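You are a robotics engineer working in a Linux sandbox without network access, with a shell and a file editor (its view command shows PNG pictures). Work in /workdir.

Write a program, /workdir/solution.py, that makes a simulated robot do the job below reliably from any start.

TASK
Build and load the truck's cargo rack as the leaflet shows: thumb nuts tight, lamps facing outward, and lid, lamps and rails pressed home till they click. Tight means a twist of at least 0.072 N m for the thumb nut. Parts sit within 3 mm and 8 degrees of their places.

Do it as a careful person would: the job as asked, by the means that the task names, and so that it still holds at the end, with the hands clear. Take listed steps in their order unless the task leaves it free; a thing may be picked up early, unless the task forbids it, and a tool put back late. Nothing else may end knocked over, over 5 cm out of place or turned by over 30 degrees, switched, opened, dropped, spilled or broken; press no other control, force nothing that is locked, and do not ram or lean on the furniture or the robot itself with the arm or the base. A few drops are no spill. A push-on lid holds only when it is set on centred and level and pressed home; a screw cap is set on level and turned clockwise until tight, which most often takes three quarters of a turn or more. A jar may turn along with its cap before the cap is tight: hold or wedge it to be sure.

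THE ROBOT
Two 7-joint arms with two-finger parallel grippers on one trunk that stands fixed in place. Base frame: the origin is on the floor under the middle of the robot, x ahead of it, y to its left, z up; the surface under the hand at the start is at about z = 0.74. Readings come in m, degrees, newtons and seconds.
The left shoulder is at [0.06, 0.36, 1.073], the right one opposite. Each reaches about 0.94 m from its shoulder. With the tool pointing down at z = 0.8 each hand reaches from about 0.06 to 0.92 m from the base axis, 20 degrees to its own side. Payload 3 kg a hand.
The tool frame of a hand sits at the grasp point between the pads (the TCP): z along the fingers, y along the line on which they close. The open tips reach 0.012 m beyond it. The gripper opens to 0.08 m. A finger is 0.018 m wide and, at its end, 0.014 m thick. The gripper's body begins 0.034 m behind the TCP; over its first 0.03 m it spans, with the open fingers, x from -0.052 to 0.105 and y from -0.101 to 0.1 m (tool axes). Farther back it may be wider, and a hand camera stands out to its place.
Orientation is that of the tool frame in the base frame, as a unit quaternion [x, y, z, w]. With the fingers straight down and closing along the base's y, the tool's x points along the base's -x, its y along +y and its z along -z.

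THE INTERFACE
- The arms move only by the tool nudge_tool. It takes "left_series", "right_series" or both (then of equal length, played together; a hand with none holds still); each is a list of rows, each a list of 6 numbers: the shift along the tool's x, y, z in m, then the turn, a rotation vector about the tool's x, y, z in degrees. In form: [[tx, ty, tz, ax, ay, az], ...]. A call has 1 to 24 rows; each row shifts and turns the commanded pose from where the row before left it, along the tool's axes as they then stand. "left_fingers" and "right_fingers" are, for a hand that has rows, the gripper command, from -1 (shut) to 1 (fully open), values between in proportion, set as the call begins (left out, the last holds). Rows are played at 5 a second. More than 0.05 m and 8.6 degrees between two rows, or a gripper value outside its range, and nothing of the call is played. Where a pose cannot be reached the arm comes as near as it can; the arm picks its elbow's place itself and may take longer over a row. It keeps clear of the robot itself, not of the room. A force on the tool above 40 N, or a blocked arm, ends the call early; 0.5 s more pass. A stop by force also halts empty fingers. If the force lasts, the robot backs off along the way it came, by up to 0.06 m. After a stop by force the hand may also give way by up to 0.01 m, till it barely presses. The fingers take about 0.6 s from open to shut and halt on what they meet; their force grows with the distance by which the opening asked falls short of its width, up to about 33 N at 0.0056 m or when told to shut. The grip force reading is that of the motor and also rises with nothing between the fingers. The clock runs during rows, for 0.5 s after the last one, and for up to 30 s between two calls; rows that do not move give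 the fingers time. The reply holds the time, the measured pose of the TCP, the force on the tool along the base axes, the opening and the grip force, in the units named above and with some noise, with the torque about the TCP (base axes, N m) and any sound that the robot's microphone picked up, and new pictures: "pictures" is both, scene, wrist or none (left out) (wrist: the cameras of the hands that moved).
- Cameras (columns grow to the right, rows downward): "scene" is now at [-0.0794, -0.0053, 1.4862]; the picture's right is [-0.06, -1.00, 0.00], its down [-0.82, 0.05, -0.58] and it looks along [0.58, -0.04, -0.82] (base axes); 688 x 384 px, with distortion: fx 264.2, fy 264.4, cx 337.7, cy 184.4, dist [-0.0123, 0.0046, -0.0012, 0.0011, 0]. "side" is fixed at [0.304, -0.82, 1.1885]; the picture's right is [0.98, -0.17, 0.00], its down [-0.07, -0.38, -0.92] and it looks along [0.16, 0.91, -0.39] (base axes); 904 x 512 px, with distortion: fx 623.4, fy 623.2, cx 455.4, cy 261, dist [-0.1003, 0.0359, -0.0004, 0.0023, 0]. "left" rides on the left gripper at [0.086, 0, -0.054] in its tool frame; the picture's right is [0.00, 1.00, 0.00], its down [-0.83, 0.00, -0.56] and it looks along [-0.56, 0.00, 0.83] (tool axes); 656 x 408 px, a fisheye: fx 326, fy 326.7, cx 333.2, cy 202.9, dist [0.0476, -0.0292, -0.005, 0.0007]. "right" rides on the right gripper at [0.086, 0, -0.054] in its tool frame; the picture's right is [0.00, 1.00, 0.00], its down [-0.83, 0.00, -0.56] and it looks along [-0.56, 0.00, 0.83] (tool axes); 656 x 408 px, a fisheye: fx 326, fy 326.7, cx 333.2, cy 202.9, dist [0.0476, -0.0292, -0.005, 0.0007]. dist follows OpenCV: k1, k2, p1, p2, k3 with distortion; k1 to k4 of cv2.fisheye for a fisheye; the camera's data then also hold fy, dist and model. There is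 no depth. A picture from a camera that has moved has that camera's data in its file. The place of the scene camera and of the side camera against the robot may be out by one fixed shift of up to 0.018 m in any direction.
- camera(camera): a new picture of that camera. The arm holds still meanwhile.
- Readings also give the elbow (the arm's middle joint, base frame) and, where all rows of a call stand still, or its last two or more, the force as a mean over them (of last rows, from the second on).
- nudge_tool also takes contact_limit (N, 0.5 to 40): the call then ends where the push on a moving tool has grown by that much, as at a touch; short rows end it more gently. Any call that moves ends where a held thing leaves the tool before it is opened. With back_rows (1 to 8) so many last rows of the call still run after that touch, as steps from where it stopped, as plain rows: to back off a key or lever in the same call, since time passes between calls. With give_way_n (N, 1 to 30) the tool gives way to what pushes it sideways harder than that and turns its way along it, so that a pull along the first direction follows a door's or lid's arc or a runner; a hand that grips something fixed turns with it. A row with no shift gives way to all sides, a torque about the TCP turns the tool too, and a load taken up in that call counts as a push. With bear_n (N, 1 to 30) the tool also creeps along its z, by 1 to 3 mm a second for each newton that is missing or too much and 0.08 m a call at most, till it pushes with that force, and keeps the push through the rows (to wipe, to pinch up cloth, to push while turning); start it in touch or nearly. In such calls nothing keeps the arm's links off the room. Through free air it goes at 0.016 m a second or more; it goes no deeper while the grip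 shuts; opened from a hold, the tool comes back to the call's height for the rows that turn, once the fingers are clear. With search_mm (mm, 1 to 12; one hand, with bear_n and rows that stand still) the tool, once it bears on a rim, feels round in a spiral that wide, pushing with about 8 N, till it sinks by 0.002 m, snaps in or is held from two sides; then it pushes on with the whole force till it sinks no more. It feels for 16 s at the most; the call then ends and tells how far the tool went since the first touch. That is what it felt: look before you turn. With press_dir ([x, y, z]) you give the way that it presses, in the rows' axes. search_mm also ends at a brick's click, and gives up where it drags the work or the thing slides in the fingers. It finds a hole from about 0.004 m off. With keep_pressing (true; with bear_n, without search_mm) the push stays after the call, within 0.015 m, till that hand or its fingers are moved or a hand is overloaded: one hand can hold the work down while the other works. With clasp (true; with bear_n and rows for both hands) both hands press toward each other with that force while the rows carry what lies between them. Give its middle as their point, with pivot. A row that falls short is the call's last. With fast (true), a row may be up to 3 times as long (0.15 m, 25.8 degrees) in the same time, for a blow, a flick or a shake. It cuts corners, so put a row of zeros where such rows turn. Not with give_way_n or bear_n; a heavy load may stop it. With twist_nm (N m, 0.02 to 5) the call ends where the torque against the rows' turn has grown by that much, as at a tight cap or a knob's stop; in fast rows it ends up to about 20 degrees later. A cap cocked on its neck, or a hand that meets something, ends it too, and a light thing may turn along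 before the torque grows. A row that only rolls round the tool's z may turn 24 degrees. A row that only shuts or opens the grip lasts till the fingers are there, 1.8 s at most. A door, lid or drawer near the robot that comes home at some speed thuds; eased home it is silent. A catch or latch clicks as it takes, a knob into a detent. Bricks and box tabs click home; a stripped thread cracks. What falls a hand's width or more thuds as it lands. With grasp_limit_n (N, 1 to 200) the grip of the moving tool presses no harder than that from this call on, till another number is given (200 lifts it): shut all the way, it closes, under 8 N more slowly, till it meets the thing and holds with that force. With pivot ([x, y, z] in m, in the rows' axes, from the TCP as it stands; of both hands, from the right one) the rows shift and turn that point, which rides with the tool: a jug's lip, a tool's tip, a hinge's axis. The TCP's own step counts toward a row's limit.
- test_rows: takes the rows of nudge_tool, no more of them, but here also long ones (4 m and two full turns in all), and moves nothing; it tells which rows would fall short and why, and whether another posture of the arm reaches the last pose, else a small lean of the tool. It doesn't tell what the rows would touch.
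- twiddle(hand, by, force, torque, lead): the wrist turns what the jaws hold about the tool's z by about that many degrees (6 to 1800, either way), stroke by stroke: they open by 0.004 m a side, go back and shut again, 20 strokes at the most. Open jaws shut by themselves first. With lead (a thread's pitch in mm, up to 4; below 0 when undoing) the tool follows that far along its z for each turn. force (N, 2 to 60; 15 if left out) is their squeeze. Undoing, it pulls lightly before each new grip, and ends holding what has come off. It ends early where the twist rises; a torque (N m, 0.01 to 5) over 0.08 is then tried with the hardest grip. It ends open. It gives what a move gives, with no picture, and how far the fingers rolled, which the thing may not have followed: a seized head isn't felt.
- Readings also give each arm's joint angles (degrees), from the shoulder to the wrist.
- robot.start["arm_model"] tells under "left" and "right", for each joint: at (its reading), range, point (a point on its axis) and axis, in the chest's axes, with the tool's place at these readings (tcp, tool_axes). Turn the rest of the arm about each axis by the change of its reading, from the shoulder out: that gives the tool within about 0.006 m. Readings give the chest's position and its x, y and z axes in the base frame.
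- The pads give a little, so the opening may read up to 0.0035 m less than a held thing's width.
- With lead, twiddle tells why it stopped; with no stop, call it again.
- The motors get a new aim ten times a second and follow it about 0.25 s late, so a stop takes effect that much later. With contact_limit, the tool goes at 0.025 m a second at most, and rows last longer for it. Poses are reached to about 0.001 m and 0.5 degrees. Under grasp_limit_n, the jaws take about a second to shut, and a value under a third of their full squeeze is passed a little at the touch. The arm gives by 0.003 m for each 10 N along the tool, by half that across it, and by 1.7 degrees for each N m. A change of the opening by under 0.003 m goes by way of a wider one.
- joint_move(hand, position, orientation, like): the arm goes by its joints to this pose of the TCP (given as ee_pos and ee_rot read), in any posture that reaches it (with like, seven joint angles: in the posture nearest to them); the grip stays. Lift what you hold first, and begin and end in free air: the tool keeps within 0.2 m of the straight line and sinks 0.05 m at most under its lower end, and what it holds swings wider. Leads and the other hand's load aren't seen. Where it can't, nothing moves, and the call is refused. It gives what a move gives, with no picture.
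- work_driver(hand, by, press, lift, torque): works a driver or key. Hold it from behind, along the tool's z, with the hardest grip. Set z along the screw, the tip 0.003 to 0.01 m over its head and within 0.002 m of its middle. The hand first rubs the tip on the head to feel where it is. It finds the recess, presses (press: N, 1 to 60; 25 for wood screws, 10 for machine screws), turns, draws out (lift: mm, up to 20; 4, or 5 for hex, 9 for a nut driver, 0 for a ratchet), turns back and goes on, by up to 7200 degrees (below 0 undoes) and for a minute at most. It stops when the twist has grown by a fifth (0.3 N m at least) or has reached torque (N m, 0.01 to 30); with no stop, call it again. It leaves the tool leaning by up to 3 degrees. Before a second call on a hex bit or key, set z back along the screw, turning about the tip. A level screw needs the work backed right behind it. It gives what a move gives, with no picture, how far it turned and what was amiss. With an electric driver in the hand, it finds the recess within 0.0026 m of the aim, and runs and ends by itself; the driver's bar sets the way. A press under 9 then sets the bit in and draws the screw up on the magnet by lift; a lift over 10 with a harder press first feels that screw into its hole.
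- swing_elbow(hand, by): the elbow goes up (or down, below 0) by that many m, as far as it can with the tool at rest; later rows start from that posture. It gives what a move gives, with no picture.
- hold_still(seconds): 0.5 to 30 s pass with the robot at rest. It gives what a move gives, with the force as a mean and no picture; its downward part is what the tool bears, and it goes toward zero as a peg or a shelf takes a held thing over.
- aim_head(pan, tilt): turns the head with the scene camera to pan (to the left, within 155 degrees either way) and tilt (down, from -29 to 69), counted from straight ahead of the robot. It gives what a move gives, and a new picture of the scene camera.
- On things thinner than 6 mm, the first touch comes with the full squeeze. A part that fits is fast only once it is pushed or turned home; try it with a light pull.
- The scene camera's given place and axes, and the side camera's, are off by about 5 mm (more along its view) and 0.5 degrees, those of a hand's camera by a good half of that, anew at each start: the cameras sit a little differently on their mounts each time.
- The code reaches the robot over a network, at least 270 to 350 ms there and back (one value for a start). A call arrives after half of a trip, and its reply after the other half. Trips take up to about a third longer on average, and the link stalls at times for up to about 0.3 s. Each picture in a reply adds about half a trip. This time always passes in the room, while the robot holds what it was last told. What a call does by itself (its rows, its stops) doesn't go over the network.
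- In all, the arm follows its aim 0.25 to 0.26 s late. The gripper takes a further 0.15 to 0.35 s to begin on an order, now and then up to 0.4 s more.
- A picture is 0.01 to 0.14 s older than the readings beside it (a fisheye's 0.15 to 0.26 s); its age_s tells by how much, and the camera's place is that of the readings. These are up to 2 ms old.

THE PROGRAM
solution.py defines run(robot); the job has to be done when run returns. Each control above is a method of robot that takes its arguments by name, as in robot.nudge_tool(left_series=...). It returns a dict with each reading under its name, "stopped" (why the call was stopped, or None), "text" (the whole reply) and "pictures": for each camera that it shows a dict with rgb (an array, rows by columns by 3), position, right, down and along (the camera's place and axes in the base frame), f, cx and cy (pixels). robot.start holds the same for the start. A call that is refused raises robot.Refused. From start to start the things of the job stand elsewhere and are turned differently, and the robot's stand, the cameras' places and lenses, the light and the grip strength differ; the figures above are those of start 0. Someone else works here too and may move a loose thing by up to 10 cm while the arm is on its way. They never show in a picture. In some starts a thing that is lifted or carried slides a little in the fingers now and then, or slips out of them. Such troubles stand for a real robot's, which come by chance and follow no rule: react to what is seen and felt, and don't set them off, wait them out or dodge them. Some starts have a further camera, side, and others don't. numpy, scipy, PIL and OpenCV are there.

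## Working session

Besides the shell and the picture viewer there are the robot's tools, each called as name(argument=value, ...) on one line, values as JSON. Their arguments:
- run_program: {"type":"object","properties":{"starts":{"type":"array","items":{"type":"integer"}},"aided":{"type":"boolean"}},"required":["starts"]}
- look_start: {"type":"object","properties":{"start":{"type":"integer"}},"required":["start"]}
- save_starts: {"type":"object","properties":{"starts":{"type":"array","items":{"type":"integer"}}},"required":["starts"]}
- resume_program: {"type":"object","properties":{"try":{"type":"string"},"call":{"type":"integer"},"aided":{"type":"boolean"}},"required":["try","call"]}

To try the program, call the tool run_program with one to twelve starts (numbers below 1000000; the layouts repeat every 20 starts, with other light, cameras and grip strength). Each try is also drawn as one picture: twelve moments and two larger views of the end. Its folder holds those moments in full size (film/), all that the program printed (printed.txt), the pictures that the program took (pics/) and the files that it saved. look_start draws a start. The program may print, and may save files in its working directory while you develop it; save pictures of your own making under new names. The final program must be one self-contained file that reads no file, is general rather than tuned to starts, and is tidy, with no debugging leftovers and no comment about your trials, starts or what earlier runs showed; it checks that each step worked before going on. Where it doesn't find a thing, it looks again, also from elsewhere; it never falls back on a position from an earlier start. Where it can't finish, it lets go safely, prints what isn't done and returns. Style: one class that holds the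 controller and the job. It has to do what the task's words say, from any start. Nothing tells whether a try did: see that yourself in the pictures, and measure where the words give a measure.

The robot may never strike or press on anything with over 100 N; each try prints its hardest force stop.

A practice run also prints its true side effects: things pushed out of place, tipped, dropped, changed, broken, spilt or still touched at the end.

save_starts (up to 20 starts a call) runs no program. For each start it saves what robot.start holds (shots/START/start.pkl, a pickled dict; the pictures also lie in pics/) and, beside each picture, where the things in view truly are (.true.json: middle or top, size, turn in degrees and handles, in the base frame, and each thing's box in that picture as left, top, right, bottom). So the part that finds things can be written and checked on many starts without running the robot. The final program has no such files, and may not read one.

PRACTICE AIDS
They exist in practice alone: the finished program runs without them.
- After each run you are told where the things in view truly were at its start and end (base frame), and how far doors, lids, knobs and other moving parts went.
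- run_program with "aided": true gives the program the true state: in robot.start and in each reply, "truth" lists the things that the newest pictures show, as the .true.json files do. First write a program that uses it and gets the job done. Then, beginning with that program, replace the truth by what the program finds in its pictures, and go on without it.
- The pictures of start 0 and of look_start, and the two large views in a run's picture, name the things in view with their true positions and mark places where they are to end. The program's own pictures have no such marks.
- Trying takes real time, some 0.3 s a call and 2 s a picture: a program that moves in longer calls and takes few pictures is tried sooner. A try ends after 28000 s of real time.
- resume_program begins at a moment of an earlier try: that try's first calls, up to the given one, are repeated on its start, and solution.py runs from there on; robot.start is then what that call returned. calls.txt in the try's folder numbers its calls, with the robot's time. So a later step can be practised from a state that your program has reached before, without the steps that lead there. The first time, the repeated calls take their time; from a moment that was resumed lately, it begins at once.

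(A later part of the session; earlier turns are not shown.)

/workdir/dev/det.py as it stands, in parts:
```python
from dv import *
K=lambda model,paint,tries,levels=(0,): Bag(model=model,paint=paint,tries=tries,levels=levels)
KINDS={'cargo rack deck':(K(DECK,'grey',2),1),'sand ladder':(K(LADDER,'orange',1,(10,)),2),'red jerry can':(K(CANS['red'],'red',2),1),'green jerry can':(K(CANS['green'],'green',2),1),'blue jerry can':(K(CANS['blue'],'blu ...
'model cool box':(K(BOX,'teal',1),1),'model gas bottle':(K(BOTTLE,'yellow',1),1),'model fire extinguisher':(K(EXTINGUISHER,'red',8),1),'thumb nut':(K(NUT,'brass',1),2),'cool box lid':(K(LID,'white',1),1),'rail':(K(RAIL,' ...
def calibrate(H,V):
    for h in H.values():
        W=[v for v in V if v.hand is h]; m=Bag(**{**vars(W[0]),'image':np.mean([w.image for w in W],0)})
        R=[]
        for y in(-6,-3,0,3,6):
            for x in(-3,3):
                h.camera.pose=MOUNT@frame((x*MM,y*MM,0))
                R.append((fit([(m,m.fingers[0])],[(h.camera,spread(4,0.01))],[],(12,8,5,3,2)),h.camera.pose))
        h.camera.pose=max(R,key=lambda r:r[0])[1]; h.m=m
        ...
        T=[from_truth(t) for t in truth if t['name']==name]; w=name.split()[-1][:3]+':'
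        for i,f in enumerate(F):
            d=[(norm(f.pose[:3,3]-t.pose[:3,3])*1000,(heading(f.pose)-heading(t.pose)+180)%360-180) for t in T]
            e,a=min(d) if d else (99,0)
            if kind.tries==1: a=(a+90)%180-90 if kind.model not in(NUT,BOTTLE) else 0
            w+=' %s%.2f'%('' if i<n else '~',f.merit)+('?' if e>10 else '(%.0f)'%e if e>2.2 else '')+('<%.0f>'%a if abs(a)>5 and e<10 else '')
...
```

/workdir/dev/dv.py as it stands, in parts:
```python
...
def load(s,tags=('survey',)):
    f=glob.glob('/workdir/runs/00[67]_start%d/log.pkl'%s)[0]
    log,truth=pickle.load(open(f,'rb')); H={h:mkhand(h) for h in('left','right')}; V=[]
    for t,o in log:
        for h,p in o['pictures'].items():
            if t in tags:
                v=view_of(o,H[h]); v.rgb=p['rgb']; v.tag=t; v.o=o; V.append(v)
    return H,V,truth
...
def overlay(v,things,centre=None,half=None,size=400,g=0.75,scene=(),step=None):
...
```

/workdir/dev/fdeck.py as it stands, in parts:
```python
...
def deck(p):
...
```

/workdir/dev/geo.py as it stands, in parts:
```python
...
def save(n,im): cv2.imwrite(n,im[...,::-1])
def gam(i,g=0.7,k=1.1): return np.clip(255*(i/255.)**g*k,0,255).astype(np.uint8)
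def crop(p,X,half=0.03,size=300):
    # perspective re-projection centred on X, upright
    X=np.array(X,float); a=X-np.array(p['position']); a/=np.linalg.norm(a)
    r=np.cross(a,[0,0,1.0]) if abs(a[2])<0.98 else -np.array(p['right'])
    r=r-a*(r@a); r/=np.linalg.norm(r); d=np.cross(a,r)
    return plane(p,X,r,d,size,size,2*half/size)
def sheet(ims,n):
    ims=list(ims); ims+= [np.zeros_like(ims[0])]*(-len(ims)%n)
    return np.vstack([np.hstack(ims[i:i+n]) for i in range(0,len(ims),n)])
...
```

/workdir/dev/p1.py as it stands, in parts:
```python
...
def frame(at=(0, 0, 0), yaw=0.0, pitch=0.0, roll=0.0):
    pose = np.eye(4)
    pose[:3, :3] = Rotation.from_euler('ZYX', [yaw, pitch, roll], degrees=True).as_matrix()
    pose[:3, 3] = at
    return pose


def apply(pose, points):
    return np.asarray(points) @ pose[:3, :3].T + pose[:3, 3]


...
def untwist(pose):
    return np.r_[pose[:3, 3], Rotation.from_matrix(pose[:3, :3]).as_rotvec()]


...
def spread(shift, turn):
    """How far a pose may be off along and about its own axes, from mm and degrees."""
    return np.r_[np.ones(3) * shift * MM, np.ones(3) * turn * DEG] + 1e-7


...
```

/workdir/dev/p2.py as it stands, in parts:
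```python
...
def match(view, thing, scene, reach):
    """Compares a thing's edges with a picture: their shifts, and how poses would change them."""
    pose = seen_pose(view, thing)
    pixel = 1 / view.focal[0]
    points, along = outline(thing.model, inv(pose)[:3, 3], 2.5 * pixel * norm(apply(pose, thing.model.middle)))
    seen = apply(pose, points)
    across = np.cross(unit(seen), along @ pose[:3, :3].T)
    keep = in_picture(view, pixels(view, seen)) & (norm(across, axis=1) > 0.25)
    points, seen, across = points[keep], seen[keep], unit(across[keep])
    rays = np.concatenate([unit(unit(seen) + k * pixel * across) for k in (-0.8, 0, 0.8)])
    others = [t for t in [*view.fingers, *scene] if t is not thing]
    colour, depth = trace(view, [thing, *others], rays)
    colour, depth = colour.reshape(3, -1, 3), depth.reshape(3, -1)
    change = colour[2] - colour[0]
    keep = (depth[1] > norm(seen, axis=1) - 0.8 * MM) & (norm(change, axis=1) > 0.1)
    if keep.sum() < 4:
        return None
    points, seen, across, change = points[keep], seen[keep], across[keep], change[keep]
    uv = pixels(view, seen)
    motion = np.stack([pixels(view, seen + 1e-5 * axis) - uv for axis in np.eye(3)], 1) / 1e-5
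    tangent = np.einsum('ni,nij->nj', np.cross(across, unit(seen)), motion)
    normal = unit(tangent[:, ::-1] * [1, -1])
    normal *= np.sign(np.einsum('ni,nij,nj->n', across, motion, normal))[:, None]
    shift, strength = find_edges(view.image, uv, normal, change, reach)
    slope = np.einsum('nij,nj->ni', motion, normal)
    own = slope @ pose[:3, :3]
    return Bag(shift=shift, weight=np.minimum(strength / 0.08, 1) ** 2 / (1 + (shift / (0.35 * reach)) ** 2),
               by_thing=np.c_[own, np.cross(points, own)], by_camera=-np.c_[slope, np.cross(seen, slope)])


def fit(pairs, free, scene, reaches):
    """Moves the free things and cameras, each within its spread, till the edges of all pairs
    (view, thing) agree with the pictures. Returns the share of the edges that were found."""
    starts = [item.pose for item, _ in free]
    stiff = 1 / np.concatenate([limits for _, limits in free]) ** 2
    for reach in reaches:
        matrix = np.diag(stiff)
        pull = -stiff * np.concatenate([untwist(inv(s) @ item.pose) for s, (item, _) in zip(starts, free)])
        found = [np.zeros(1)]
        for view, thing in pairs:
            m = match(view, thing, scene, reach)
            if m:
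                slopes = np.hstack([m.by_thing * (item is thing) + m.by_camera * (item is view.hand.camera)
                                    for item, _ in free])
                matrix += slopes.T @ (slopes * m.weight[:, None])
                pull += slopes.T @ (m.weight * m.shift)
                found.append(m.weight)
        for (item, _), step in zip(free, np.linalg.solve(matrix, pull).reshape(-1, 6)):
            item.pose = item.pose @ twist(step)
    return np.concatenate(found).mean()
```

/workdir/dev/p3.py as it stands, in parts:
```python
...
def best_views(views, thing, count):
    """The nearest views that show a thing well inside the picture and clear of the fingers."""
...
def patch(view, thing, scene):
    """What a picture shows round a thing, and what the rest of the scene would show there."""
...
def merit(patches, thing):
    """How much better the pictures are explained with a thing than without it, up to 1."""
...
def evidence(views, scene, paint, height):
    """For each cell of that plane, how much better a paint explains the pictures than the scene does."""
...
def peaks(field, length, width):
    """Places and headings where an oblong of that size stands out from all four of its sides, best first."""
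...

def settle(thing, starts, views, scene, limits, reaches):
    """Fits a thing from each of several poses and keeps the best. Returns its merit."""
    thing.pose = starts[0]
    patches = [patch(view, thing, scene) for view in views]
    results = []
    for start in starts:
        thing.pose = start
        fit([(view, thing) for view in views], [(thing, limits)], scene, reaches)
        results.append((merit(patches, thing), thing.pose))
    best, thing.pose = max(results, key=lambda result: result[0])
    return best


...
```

```bash
cd /workdir/dev; sed -i "s/if kind.model not in(NUT,BOTTLE) else 0/if kind.paint not in('brass','yellow') else 0/" det.py; export OMP_NUM_THREADS=1 OPENBLAS_NUM_THREADS=1; (python3 det.py 0 1 2 3 105 106 > d1.txt 2>&1 &  python3 det.py 108 112 113 115 117 119 > d2.txt 2>&1; wait); cat d1.txt d2.txt
```

```text
0 20s z739.5 q0.59 | dec: 0.78 | lad: 0.71 0.64 | can: 0.55 | can: 0.56 | can: 0.63 | box: 0.30(4)<-19> ~0.15? ~0.11? | bot: 0.56 | ext: 0.38 ~0.16? | nut: 0.58 0.56 | lid: 0.72 | rai: 0.33? 0.33? ~0.23? | lam: 0.47 0.40 0.40? 0.37 ~0.22? ~0.22? ~0.19? | che: 0.13? ~0.12? ~0.11?
1 22s z737.6 q0.50 | dec: 0.74(3) | lad: 0.68(4) 0.67(4) | can: 0.55(4) | can: 0.55(3) | can: 0.63 | box: 0.43(4) ~0.11? ~0.11? | bot: 0.54 | ext: 0.39 ~0.14? | nut: 0.56(4) 0.46(4) ~0.26? ~0.25? ~0.24? ~0.22? ~0.13? | lid: 0.78(2) | rai: 0.33? 0.24? | lam: 0.53(3) 0.48(4) 0.46? 0.42(2) ~0.26? ~0.24? ~0.22? ~0.21? | che: 0.43(3) ~0.11? ~0.10?
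2 21s z740.6 q0.61 | dec: 0.73 | lad: 0.70 0.68 | can: 0.62 | can: 0.62 | can: 0.61 | box: 0.43 | bot: 0.59 | ext: 0.50 | nut: 0.57 0.51 | lid: 0.77 | rai: 0.36? 0.32? | lam: 0.52 0.52 0.51? 0.43 ~0.21? ~0.17? ~0.16? | che: 0.35 ~0.15? ~0.14?
3 20s z740.4 q0.58 | dec: 0.76 | lad: 0.69 0.65 | can: 0.58 | can: 0.54(2) | can: 0.62(2) | box: 0.42 | bot: 0.38(6) ~0.35? ~0.34? ~0.34? ~0.32? ~0.27? | ext: 0.46 ~0.17? ~0.17? ~0.11? | nut: 0.56 0.44 ~0.26? ~0.19? ~0.16? ~0.15? | lid: 0.65 | rai: 0.31? 0.28? ~0.18? ~0.12? | lam: 0.47? 0.42 0.37 0.32 ~0.24? ~0.21? ~0.19? ~0.17? ~0.16? | che: 0.15? ~0.14 ~0.12? ~0.12? ~0.11? ~0.11?
105 23s z740.2 q0.60 | dec: 0.76 | lad: 0.71 0.67 | can: 0.59 | can: 0.59 | can: 0.59 | box: 0.42 | bot: 0.53 | ext: 0.50<6> | nut: 0.52 0.49 ~0.24? ~0.23? ~0.18? ~0.18? ~0.17? | lid: 0.71 | rai: 0.34? 0.34? ~0.16? | lam: 0.53 0.49 0.48? 0.45 ~0.27? ~0.20? ~0.19? ~0.19? ~0.10? | che: 0.37 ~0.14? ~0.11? ~0.10?
106 20s z740.3 q0.57 | dec: 0.78 | lad: 0.71(2) 0.70(2) | can: 0.61 | can: 0.58<5> | can: 0.65(2) | box: 0.43(3) ~0.14? | bot: 0.57 | ext: 0.49 ~0.16? | nut: 0.50 0.42(3) ~0.26? ~0.26? ~0.23? ~0.13? ~0.10? | lid: 0.75 | rai: 0.37? 0.32? ~0.23? ~0.19? | lam: 0.52 0.49 0.48 0.33? ~0.22? ~0.20? ~0.20? ~0.19? ~0.15? | che: 0.47 ~0.12? ~0.10? ~0.10?
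108 23s z739.2 q0.24 | dec: 0.69(5)<-176> | lad: 0.70(3) 0.69(3) | can: 0.37(3)<160> | can: 0.60 | can: 0.59 | box: 0.46(2) ~0.28? | bot: 0.56(2) | ext: 0.49(2)<-6> ~0.19? | nut: 0.56(2) 0.55(3) | lid: 0.79 | rai: 0.36? 0.32? ~0.21? ~0.20? ~0.12? | lam: 0.53(3) 0.51? 0.49(2) 0.48(3) ~0.33? ~0.23? ~0.20? ~0.19? ~0.16? | che: 0.40 ~0.13? ~0.12? ~0.11? ~0.10?
112 25s z740.1 q0.60 | dec: 0.74 | lad: 0.70 0.68 | can: 0.64 | can: 0.43(4)<-163> ~0.13? | can: 0.65 | box: 0.46 ~0.11? | bot: 0.41? ~0.40(6) ~0.36? ~0.34? | ext: 0.49<-8> ~0.14? | nut: 0.54 0.50 | lid: 0.79 | rai: 0.34? 0.28? ~0.19? | lam: 0.57 0.56 0.46<-5> 0.36? ~0.31? ~0.20? ~0.18? ~0.16? | che: 0.49 ~0.12? ~0.11?
113 23s z739.6 q0.62 | dec: 0.78 | lad: 0.70 0.68 | can: 0.64 | can: 0.62 | can: 0.65 | box: 0.47 ~0.14? | bot: 0.59 | ext: 0.49<6> ~0.11? | nut: 0.62 0.47 ~0.26? ~0.25? ~0.24? ~0.24? ~0.17? | lid: 0.77 | rai: 0.42? 0.32? ~0.25? | lam: 0.60 0.54 0.47 0.46? ~0.24? ~0.19? ~0.17? ~0.15? ~0.13? | che: 0.49 ~0.13? ~0.12? ~0.11?
115 22s z740.0 q0.62 | dec: 0.79 | lad: 0.73 0.68 | can: 0.63 | can: 0.60<-6> | can: 0.62 | box: 0.44 ~0.11? | bot: 0.57 | ext: 0.50 | nut: 0.51 0.50 | lid: 0.76 | rai: 0.42? 0.34? | lam: 0.58 0.55 0.53? 0.37 ~0.22? ~0.20? ~0.20? ~0.19? ~0.16? | che: 0.47 ~0.13? ~0.10?
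117 22s z739.8 q0.58 | dec: 0.79 | lad: 0.70 0.67 | can: 0.63 | can: 0.56<-6> | can: 0.64 | box: 0.43 ~0.11? | bot: 0.58 | ext: 0.47<7> ~0.11? | nut: 0.52 0.43(4) ~0.23? ~0.22? ~0.21? ~0.21? | lid: 0.78 | rai: 0.37? 0.27? ~0.21? ~0.17? | lam: 0.50 0.50? 0.50 0.32 ~0.27? ~0.22? ~0.19? ~0.15? | che: 0.32 ~0.12? ~0.11?
119 21s z740.2 q0.61 | dec: 0.73 | lad: 0.71 0.71 | can: 0.47(5)<-154> | can: 0.64 | can: 0.58 | box: 0.44 ~0.10? | bot: 0.56 | ext: 0.45 ~0.16? ~0.13? | nut: 0.56 0.53 | lid: 0.76 | rai: 0.38? 0.30? ~0.12? | lam: 0.52 0.52? 0.51 0.49 ~0.20? ~0.17? ~0.16? ~0.15? | che: 0.37 ~0.14? ~0.13? ~0.11? ~0.10?
```

```bash
cd /workdir/dev; cat > t1.py <<'E'
from dv import *
ims=[]
for s in (1,108):
    H,V,truth=load(s); M,S=pickle.load(open('det%d.pkl'%s,'rb'))
    for h in H:
        H[h].camera.pose=M[h]; print(s,h,untwist(inv(MOUNT)@M[h])*1000)
        W=[v for v in V if v.hand is H[h]]; deck=Bag(model=DECK,pose=S[0][1],hand=None)
        print([round(float(match(v,deck,[],2).weight.mean()),2) if match(v,deck,[],2) else 0 for v in W],[round(float(match(v,v.fingers[0],[],2).weight.mean()),2) for v in W])
        for v in W:
            d=Bag(model=DECK,pose=S[0][1],hand=None)
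            if match(v,d,[],2): fit([(v,d)],[(d,spread(5,0))],[],(6,4,3,2)); print('   ',(d.pose-deck.pose)[:3,3]*1000,end='')
        print()
        v=W[4] if h=='left' else W[1]
        ims.append(overlay(v,[deck,v.fingers[0]],size=984,scene=v.fingers))
save('../v/a.png',sheet(ims,2))
E
python3 t1.py
```

```text
1 left [ 0.81  4.18 -4.86 -5.19 -0.66 -0.62]
[0.56, 0.51, 0.41, 0.45, 0.51, 0.57] [0.25, 0.33, 0.31, 0.3, 0.32, 0.28]
    [ 0.13 -1.15 -1.4 ]    [ 0.83 -0.66 -0.39]    [1.68 0.58 0.32]    [ 1.58  0.65 -0.46]    [ 0.04 -0.08 -0.9 ]    [ 0.14 -0.74 -0.82]
1 right [-1.26 -1.71  1.83 -8.08 -3.33  3.79]
[0.5, 0.39, 0.14, 0.39, 0.59, 0.58] [0.53, 0.56, 0.57, 0.57, 0.55, 0.56]
    [-0.32 -0.56  2.1 ]    [-0.47  0.26  1.77]    [ 1.73  1.   -0.14]    [0.14 1.14 0.42]    [-0.03  0.8  -1.2 ]    [ 0.56  1.09 -1.56]
108 left [ 2.94  4.04  5.56 -1.88 -5.04  5.32]
[0.26, 0.18, 0.18, 0.17, 0.18, 0.22] [0.57, 0.56, 0.53, 0.56, 0.5, 0.54]
    [0.9  2.66 3.5 ]    [-0.    1.23  1.17]    [ 0.04  0.22 -0.72]    [ 0.18  0.49 -0.61]    [ 0.04 -0.03 -0.39]    [ 0.14 -1.03  1.59]
108 right [-2.   -0.56  5.57  0.27 -2.86  0.68]
[0.14, 0.15, 0.17, 0.18, 0.16, 0.22] [0.53, 0.56, 0.53, 0.56, 0.53, 0.56]
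    [ 0.59 -3.26  6.09]    [-0.17 -0.13  1.12]    [-0.8  -0.67  1.89]    [-0.67 -2.07  1.89]    [-0.39  1.68 -1.21]    [-0.56 -0.04 -2.38]
```

View /workdir/v/a.png

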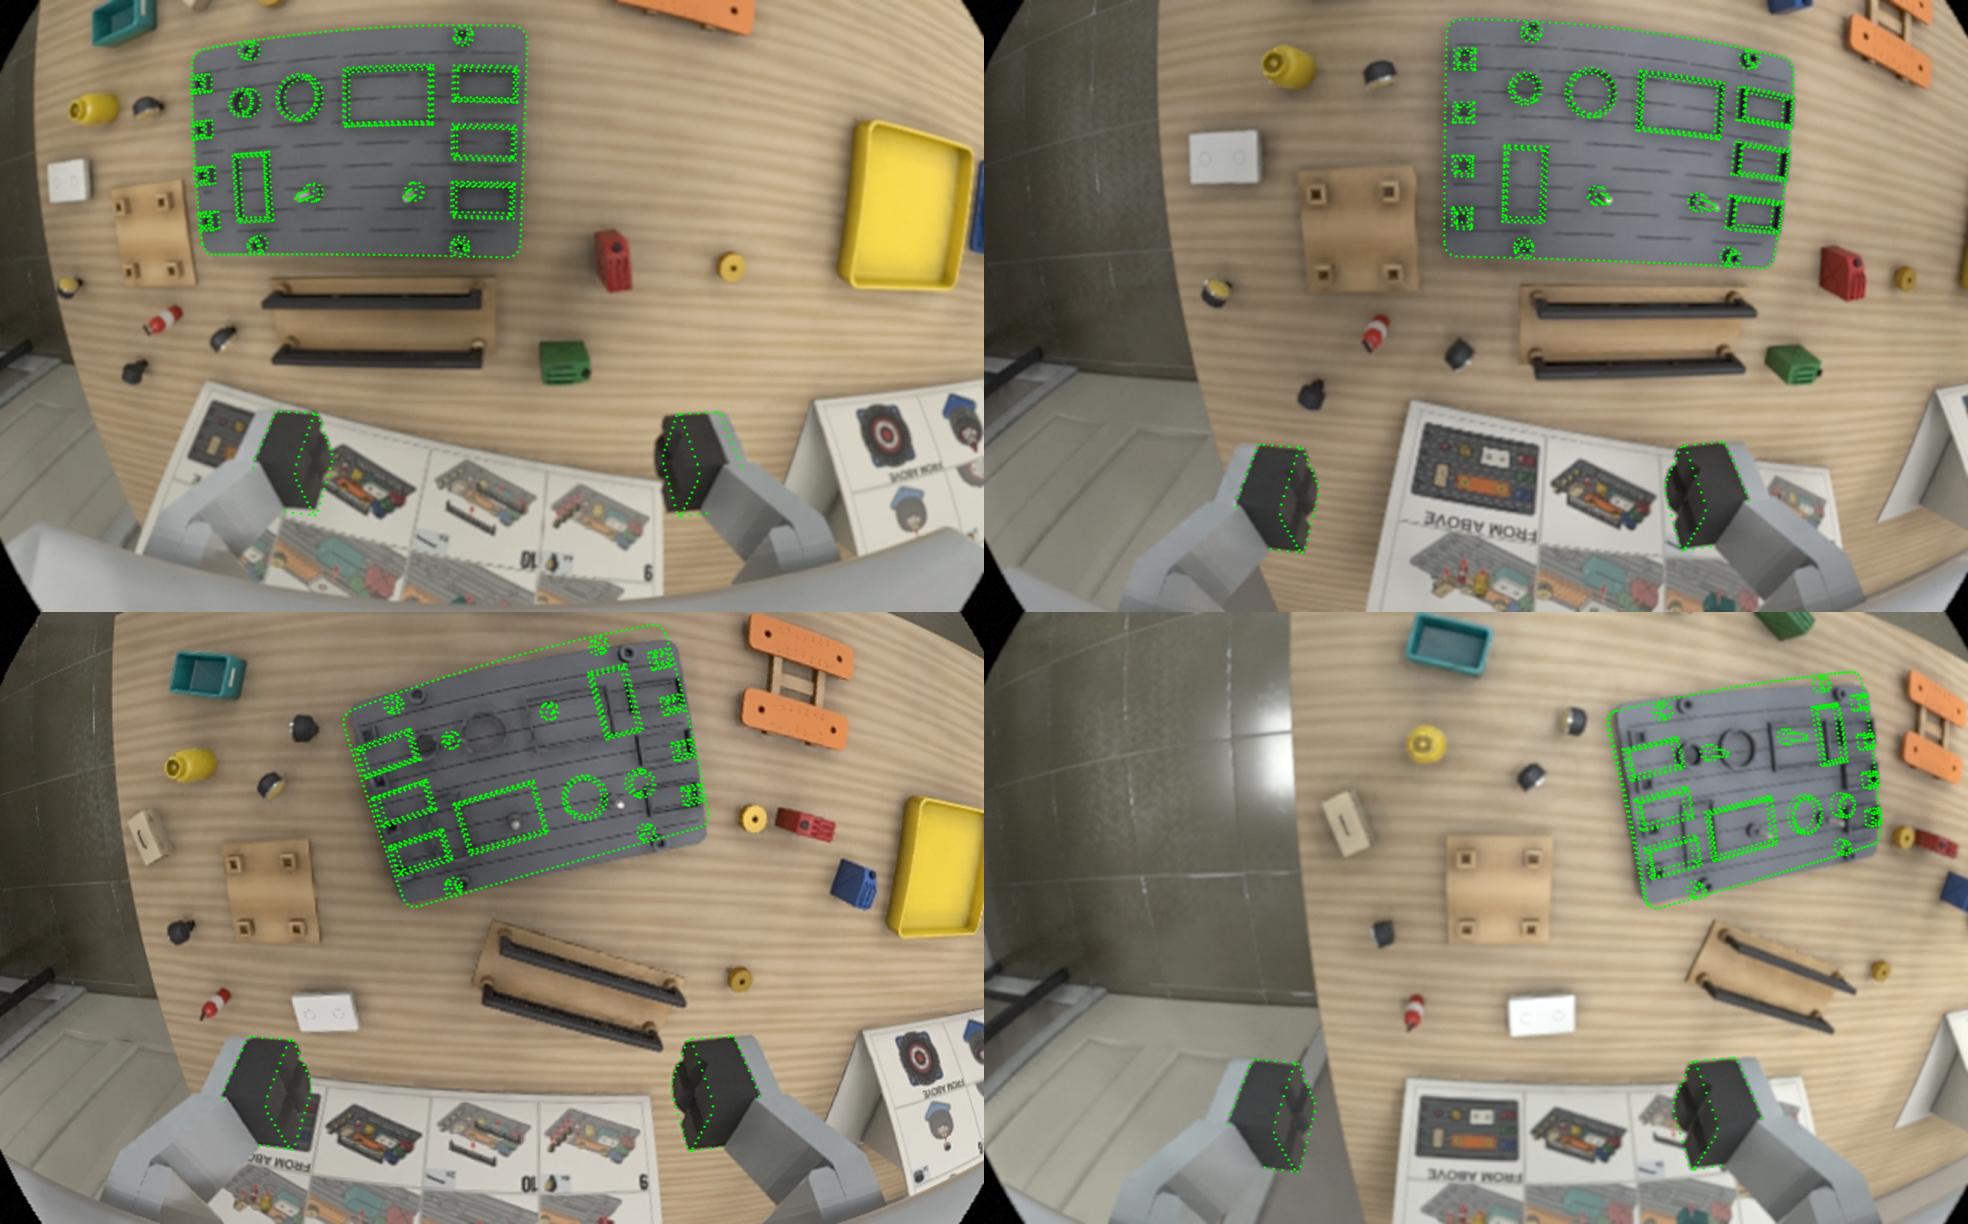

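```bash
cd /workdir/dev; python3 - <<'E'
s=open('p2.py').read()
s=s.replace('''    return Bag(shift=shift, weight=np.minimum(strength / 0.08, 1) ** 2 / (1 + (shift / (0.35 * reach)) ** 2),
               by_thing''','''    contrast = norm(change, axis=1)
    worth = np.minimum(contrast / 0.5, 1)
    found = np.minimum(strength / (0.04 + 0.12 * contrast), 1) ** 2 / (1 + (shift / (0.4 * reach)) ** 2)
    return Bag(shift=shift, worth=worth, weight=worth * found,
               by_thing''')
s=s.replace("        found = [np.zeros(1)]\n","        found, sought = 0, 1e-6\n").replace("                found.append(m.weight)\n","                found, sought = found + m.weight.sum(), sought + m.worth.sum()\n").replace("return np.concatenate(found).mean()","return found / sought")
open('p2.py','w').write(s)
s=open('p3.py').read()
i=s.index('def settle(')
s=s[:i]+'''def settle(thing, starts, views, scene, limits, reach):
    """Fits a thing from several poses and keeps the best. Returns how well it agrees, up to 1."""
    thing.pose = starts[0]
    middle = apply(thing.pose, thing.model.middle)
    scene = [t for t in scene if norm(apply(t.pose, t.model.middle) - middle) < t.model.radius + thing.model.radius + 0.05]
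    patches = [patch(view, thing, scene) for view in views]
    for reaches, keep in (((reach, reach, 0.6 * reach), 3), ((0.6 * reach, 3, 2, 2), 1)):
        results = []
        for start in starts:
            thing.pose = start
            share = fit([(view, thing) for view in views], [(thing, limits)], scene, reaches)
            results.append(((share + merit(patches, thing)) / 2, thing.pose))
        scores, starts = zip(*sorted(results, key=lambda result: -result[0])[:keep])
    thing.pose = starts[0]
    return scores[0]


def discover(kind, count, views, scene, table):
    """Up to so many things of a kind that the scene doesn't hold yet."""
    size = np.ptp(kind.model.corners, axis=0)
    level = table + kind.levels[0] * MM
    found = []
    for score, at, yaw in peaks(evidence(views, scene, kind.paint, level + 0.7 * size[2]), *size[:2])[:count + 7]:
        turns = np.arange(0, kind.period or 1, 45 if kind.model.radius < 0.04 else 180)
        starts = [frame(at + [0, 0, level], yaw + turn) for turn in turns]
        thing = Bag(kind=kind, model=kind.model, pose=starts[0], hand=None)
        thing.merit = settle(thing, starts, best_views(views, thing, 4), scene + found,
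                             spread((5, 5, 1), (0, 0, 15)), 6 + 40 * kind.model.radius)
        thing.score = score
        if thing.merit > 0.2:
            found.append(thing)
        if sum(thing.merit > 0.9 for thing in found) == count:
            break
    return sorted(found, key=lambda thing: -thing.merit)
'''
open('p3.py','w').write(s)
s=open('det.py').read()
s=s.replace("paint,tries,levels=(0,): Bag(model=model,paint=paint,tries=tries,","paint,period,levels=(0,): Bag(model=model,paint=paint,period=period,")
for a,b in (("'grey',2","'grey',360"),("'orange',1","'orange',180"),("'red',2","'red',360"),("'green',2","'green',360"),("'blue',2","'blue',360"),("'teal',1","'teal',180"),("'yellow',1","'yellow',0"),("'red',8","'red',360"),("'brass',1","'brass',0"),("'white',1","'white',180"),("'black',1","'black',180"),("'black',8","'black',360"),("'tan',1","'tan',180")): s=s.replace(a,b)
s=s.replace("if kind.tries==1:","if kind.period<360:").replace("for x in(-3,3):","for x,z in[(x,z) for x in(-3,3) for z in(-6,0,6)]:").replace("frame((x*MM,y*MM,0))","frame((x*MM,y*MM,z*MM))").replace("for y in(-6,-3,0,3,6)","for y in(-5,0,5)")
s=s.replace("for i,f in enumerate(F):","for i,f in enumerate(F[:n+1]):")
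open('det.py','w').write(s)
E
export OMP_NUM_THREADS=1 OPENBLAS_NUM_THREADS=1; (python3 det.py 0 1 2 3 105 106 > d1.txt 2>&1 &  python3 det.py 108 112 113 115 117 119 > d2.txt 2>&1; wait); cat d1.txt d2.txt
```

```text
0 36s z739.6 q0.63 | dec: 0.69 | lad: 0.73 0.67 | can: 0.60 ~0.33? | can: 0.62 ~0.38? | can: 0.67 ~0.22? | box: 0.46(3) | bot: 0.57 ~0.25? | ext: 0.48 ~0.24? | nut: 0.65 0.65 ~0.23? | lid: 0.71 ~0.40? | rai: 0.49? 0.48? ~0.36? | lam: 0.54 0.49? 0.49 0.48 ~0.38? | che: 0.30 ~0.21?
1 27s z739.9 q0.59 | dec: 0.66 | lad: 0.72 0.71 | can: 0.55(2) ~0.29? | can: 0.55 ~0.35? | can: 0.64 ~0.20? | box: 0.43(2) ~0.25? | bot: 0.57 ~0.26? | ext: 0.45 ~0.20? | nut: 0.63 0.52 ~0.22? | lid: 0.74 ~0.40? | rai: 0.47? 0.42? | lam: 0.57 0.50 0.48? 0.44 ~0.34? | che: 0.59
2 35s z740.7 q0.65 | dec: 0.68 | lad: 0.72 0.71 | can: 0.66 ~0.34? | can: 0.67 ~0.35? | can: 0.64 ~0.24? | box: 0.44 | bot: 0.62 ~0.28? | ext: 0.58 | nut: 0.66 0.57 | lid: 0.72 ~0.45? | rai: 0.49? 0.48? | lam: 0.59 0.58? 0.56 0.48 ~0.24? | che: 0.53 ~0.23?
3 32s z740.5 q0.62 | dec: 0.66 | lad: 0.71 0.68 | can: 0.63 ~0.33? | can: 0.61 ~0.35? | can: 0.64(2) ~0.24? | box: 0.46 ~0.21? | bot: 0.53 ~0.27? | ext: 0.57 ~0.27? | nut: 0.61 0.48 ~0.28? | lid: 0.67 ~0.45? | rai: 0.47? 0.46? ~0.21? | lam: 0.57 0.57? 0.48 0.47 ~0.40? | che: 0.42 ~0.21?
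105 32s z740.3 q0.63 | dec: 0.65 | lad: 0.73 0.73 | can: 0.63 ~0.31? | can: 0.63 ~0.37? | can: 0.63 | box: 0.48 | bot: 0.56 ~0.26? | ext: 0.57<7> ~0.21? | nut: 0.58 0.57 | lid: 0.70 ~0.44? | rai: 0.52? 0.50? | lam: 0.61 0.56 0.54 0.50? ~0.37? | che: 0.52 ~0.23?
106 46s z740.5 q0.61 | dec: 0.66 ~0.22? | lad: 0.71(2) 0.71(2) | can: 0.62 ~0.30? | can: 0.65 ~0.34? | can: 0.65(2) | box: 0.49(4) | bot: 0.57 ~0.27? | ext: 0.59 ~0.25? | nut: 0.51 0.49(2) | lid: 0.66 ~0.39? | rai: 0.52? 0.51? ~0.42? | lam: 0.61 0.56 0.54 0.37? ~0.26? | che: 0.57 ~0.20?
108 42s z739.6 q0.64 | dec: 0.69 ~0.25? | lad: 0.75 0.72 | can: 0.67 ~0.35? | can: 0.64 ~0.41? | can: 0.66 | box: 0.47 ~0.29? | bot: 0.59 ~0.26? | ext: 0.55 ~0.32? | nut: 0.62 0.60 ~0.22? | lid: 0.74 ~0.39? | rai: 0.52? 0.50? ~0.25? | lam: 0.57? 0.56 0.54 0.53 ~0.42? | che: 0.55 ~0.22?
112 37s z740.1 q0.64 | dec: 0.66 | lad: 0.72 0.71 ~0.24? | can: 0.64 ~0.30? | can: 0.63 ~0.35? | can: 0.64 | box: 0.48 ~0.29? | bot: 0.62 ~0.28? | ext: 0.57 | nut: 0.58 0.55 ~0.22? | lid: 0.74 ~0.44? | rai: 0.51? 0.49? ~0.29? | lam: 0.65 0.64 0.49? 0.49 ~0.38? | che: 0.60 ~0.26?
113 38s z739.8 q0.66 | dec: 0.71 | lad: 0.75 0.72 | can: 0.68 ~0.34? | can: 0.68 ~0.38? | can: 0.66 ~0.22? | box: 0.49 | bot: 0.61 ~0.28? | ext: 0.56 ~0.21? | nut: 0.68 0.50 | lid: 0.75 ~0.46? | rai: 0.55? 0.49? ~0.20? | lam: 0.66 0.61 0.53 0.53? ~0.41? | che: 0.60 ~0.22?
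115 42s z740.2 q0.67 | dec: 0.71 ~0.23? | lad: 0.77 0.73 | can: 0.67 ~0.36? | can: 0.70 ~0.41? | can: 0.69 | box: 0.46(3) ~0.22? | bot: 0.60 ~0.28? | ext: 0.58 ~0.24? | nut: 0.55 0.52 | lid: 0.75 ~0.42? | rai: 0.54? 0.50? | lam: 0.64 0.62? 0.62 0.49 ~0.34? | che: 0.60 ~0.20?
117 37s z739.7 q0.63 | dec: 0.68 | lad: 0.74 0.71 | can: 0.66 ~0.27? | can: 0.62 ~0.35? | can: 0.66 | box: 0.46(3) ~0.23? | bot: 0.61 ~0.26? | ext: 0.53 | nut: 0.59 0.46(2) ~0.23? | lid: 0.75 ~0.46? | rai: 0.54? 0.47? ~0.27? | lam: 0.57? 0.53 0.52 0.45 ~0.33? | che: 0.54 ~0.23?
119 38s z740.2 q0.66 | dec: 0.65 | lad: 0.74 0.73 | can: 0.64(2) ~0.33? | can: 0.67 ~0.35? | can: 0.63 | box: 0.45 ~0.23? | bot: 0.57 ~0.27? | ext: 0.53 ~0.23? | nut: 0.64 0.57 ~0.23? | lid: 0.67 ~0.43? | rai: 0.50? 0.45? ~0.20? | lam: 0.58 0.56 0.56 0.54? ~0.30? | che: 0.53 ~0.25?
```

```bash
cd /workdir/dev
python3 - <<'E'
from geo import *
log4=pickle.load(open('../runs/004_start0/log.pkl','rb')); log5=pickle.load(open('../runs/005_start0/log.pkl','rb'))
ims=[]
for i in [15,16,17,18]:
    p=log4[i][1]['pictures']['left']; ims.append(gam(crop(p,(0.373,0.251,0.75),0.075,480),0.7))
for i in [24,25,30,31]:
    p=log5[i][1]['pictures']['left']; ims.append(gam(crop(p,(0.515,-0.2,0.75),0.075,480),0.7))
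save('../v/a.png',sheet(ims,4))
E
```

```text
(no output)
```

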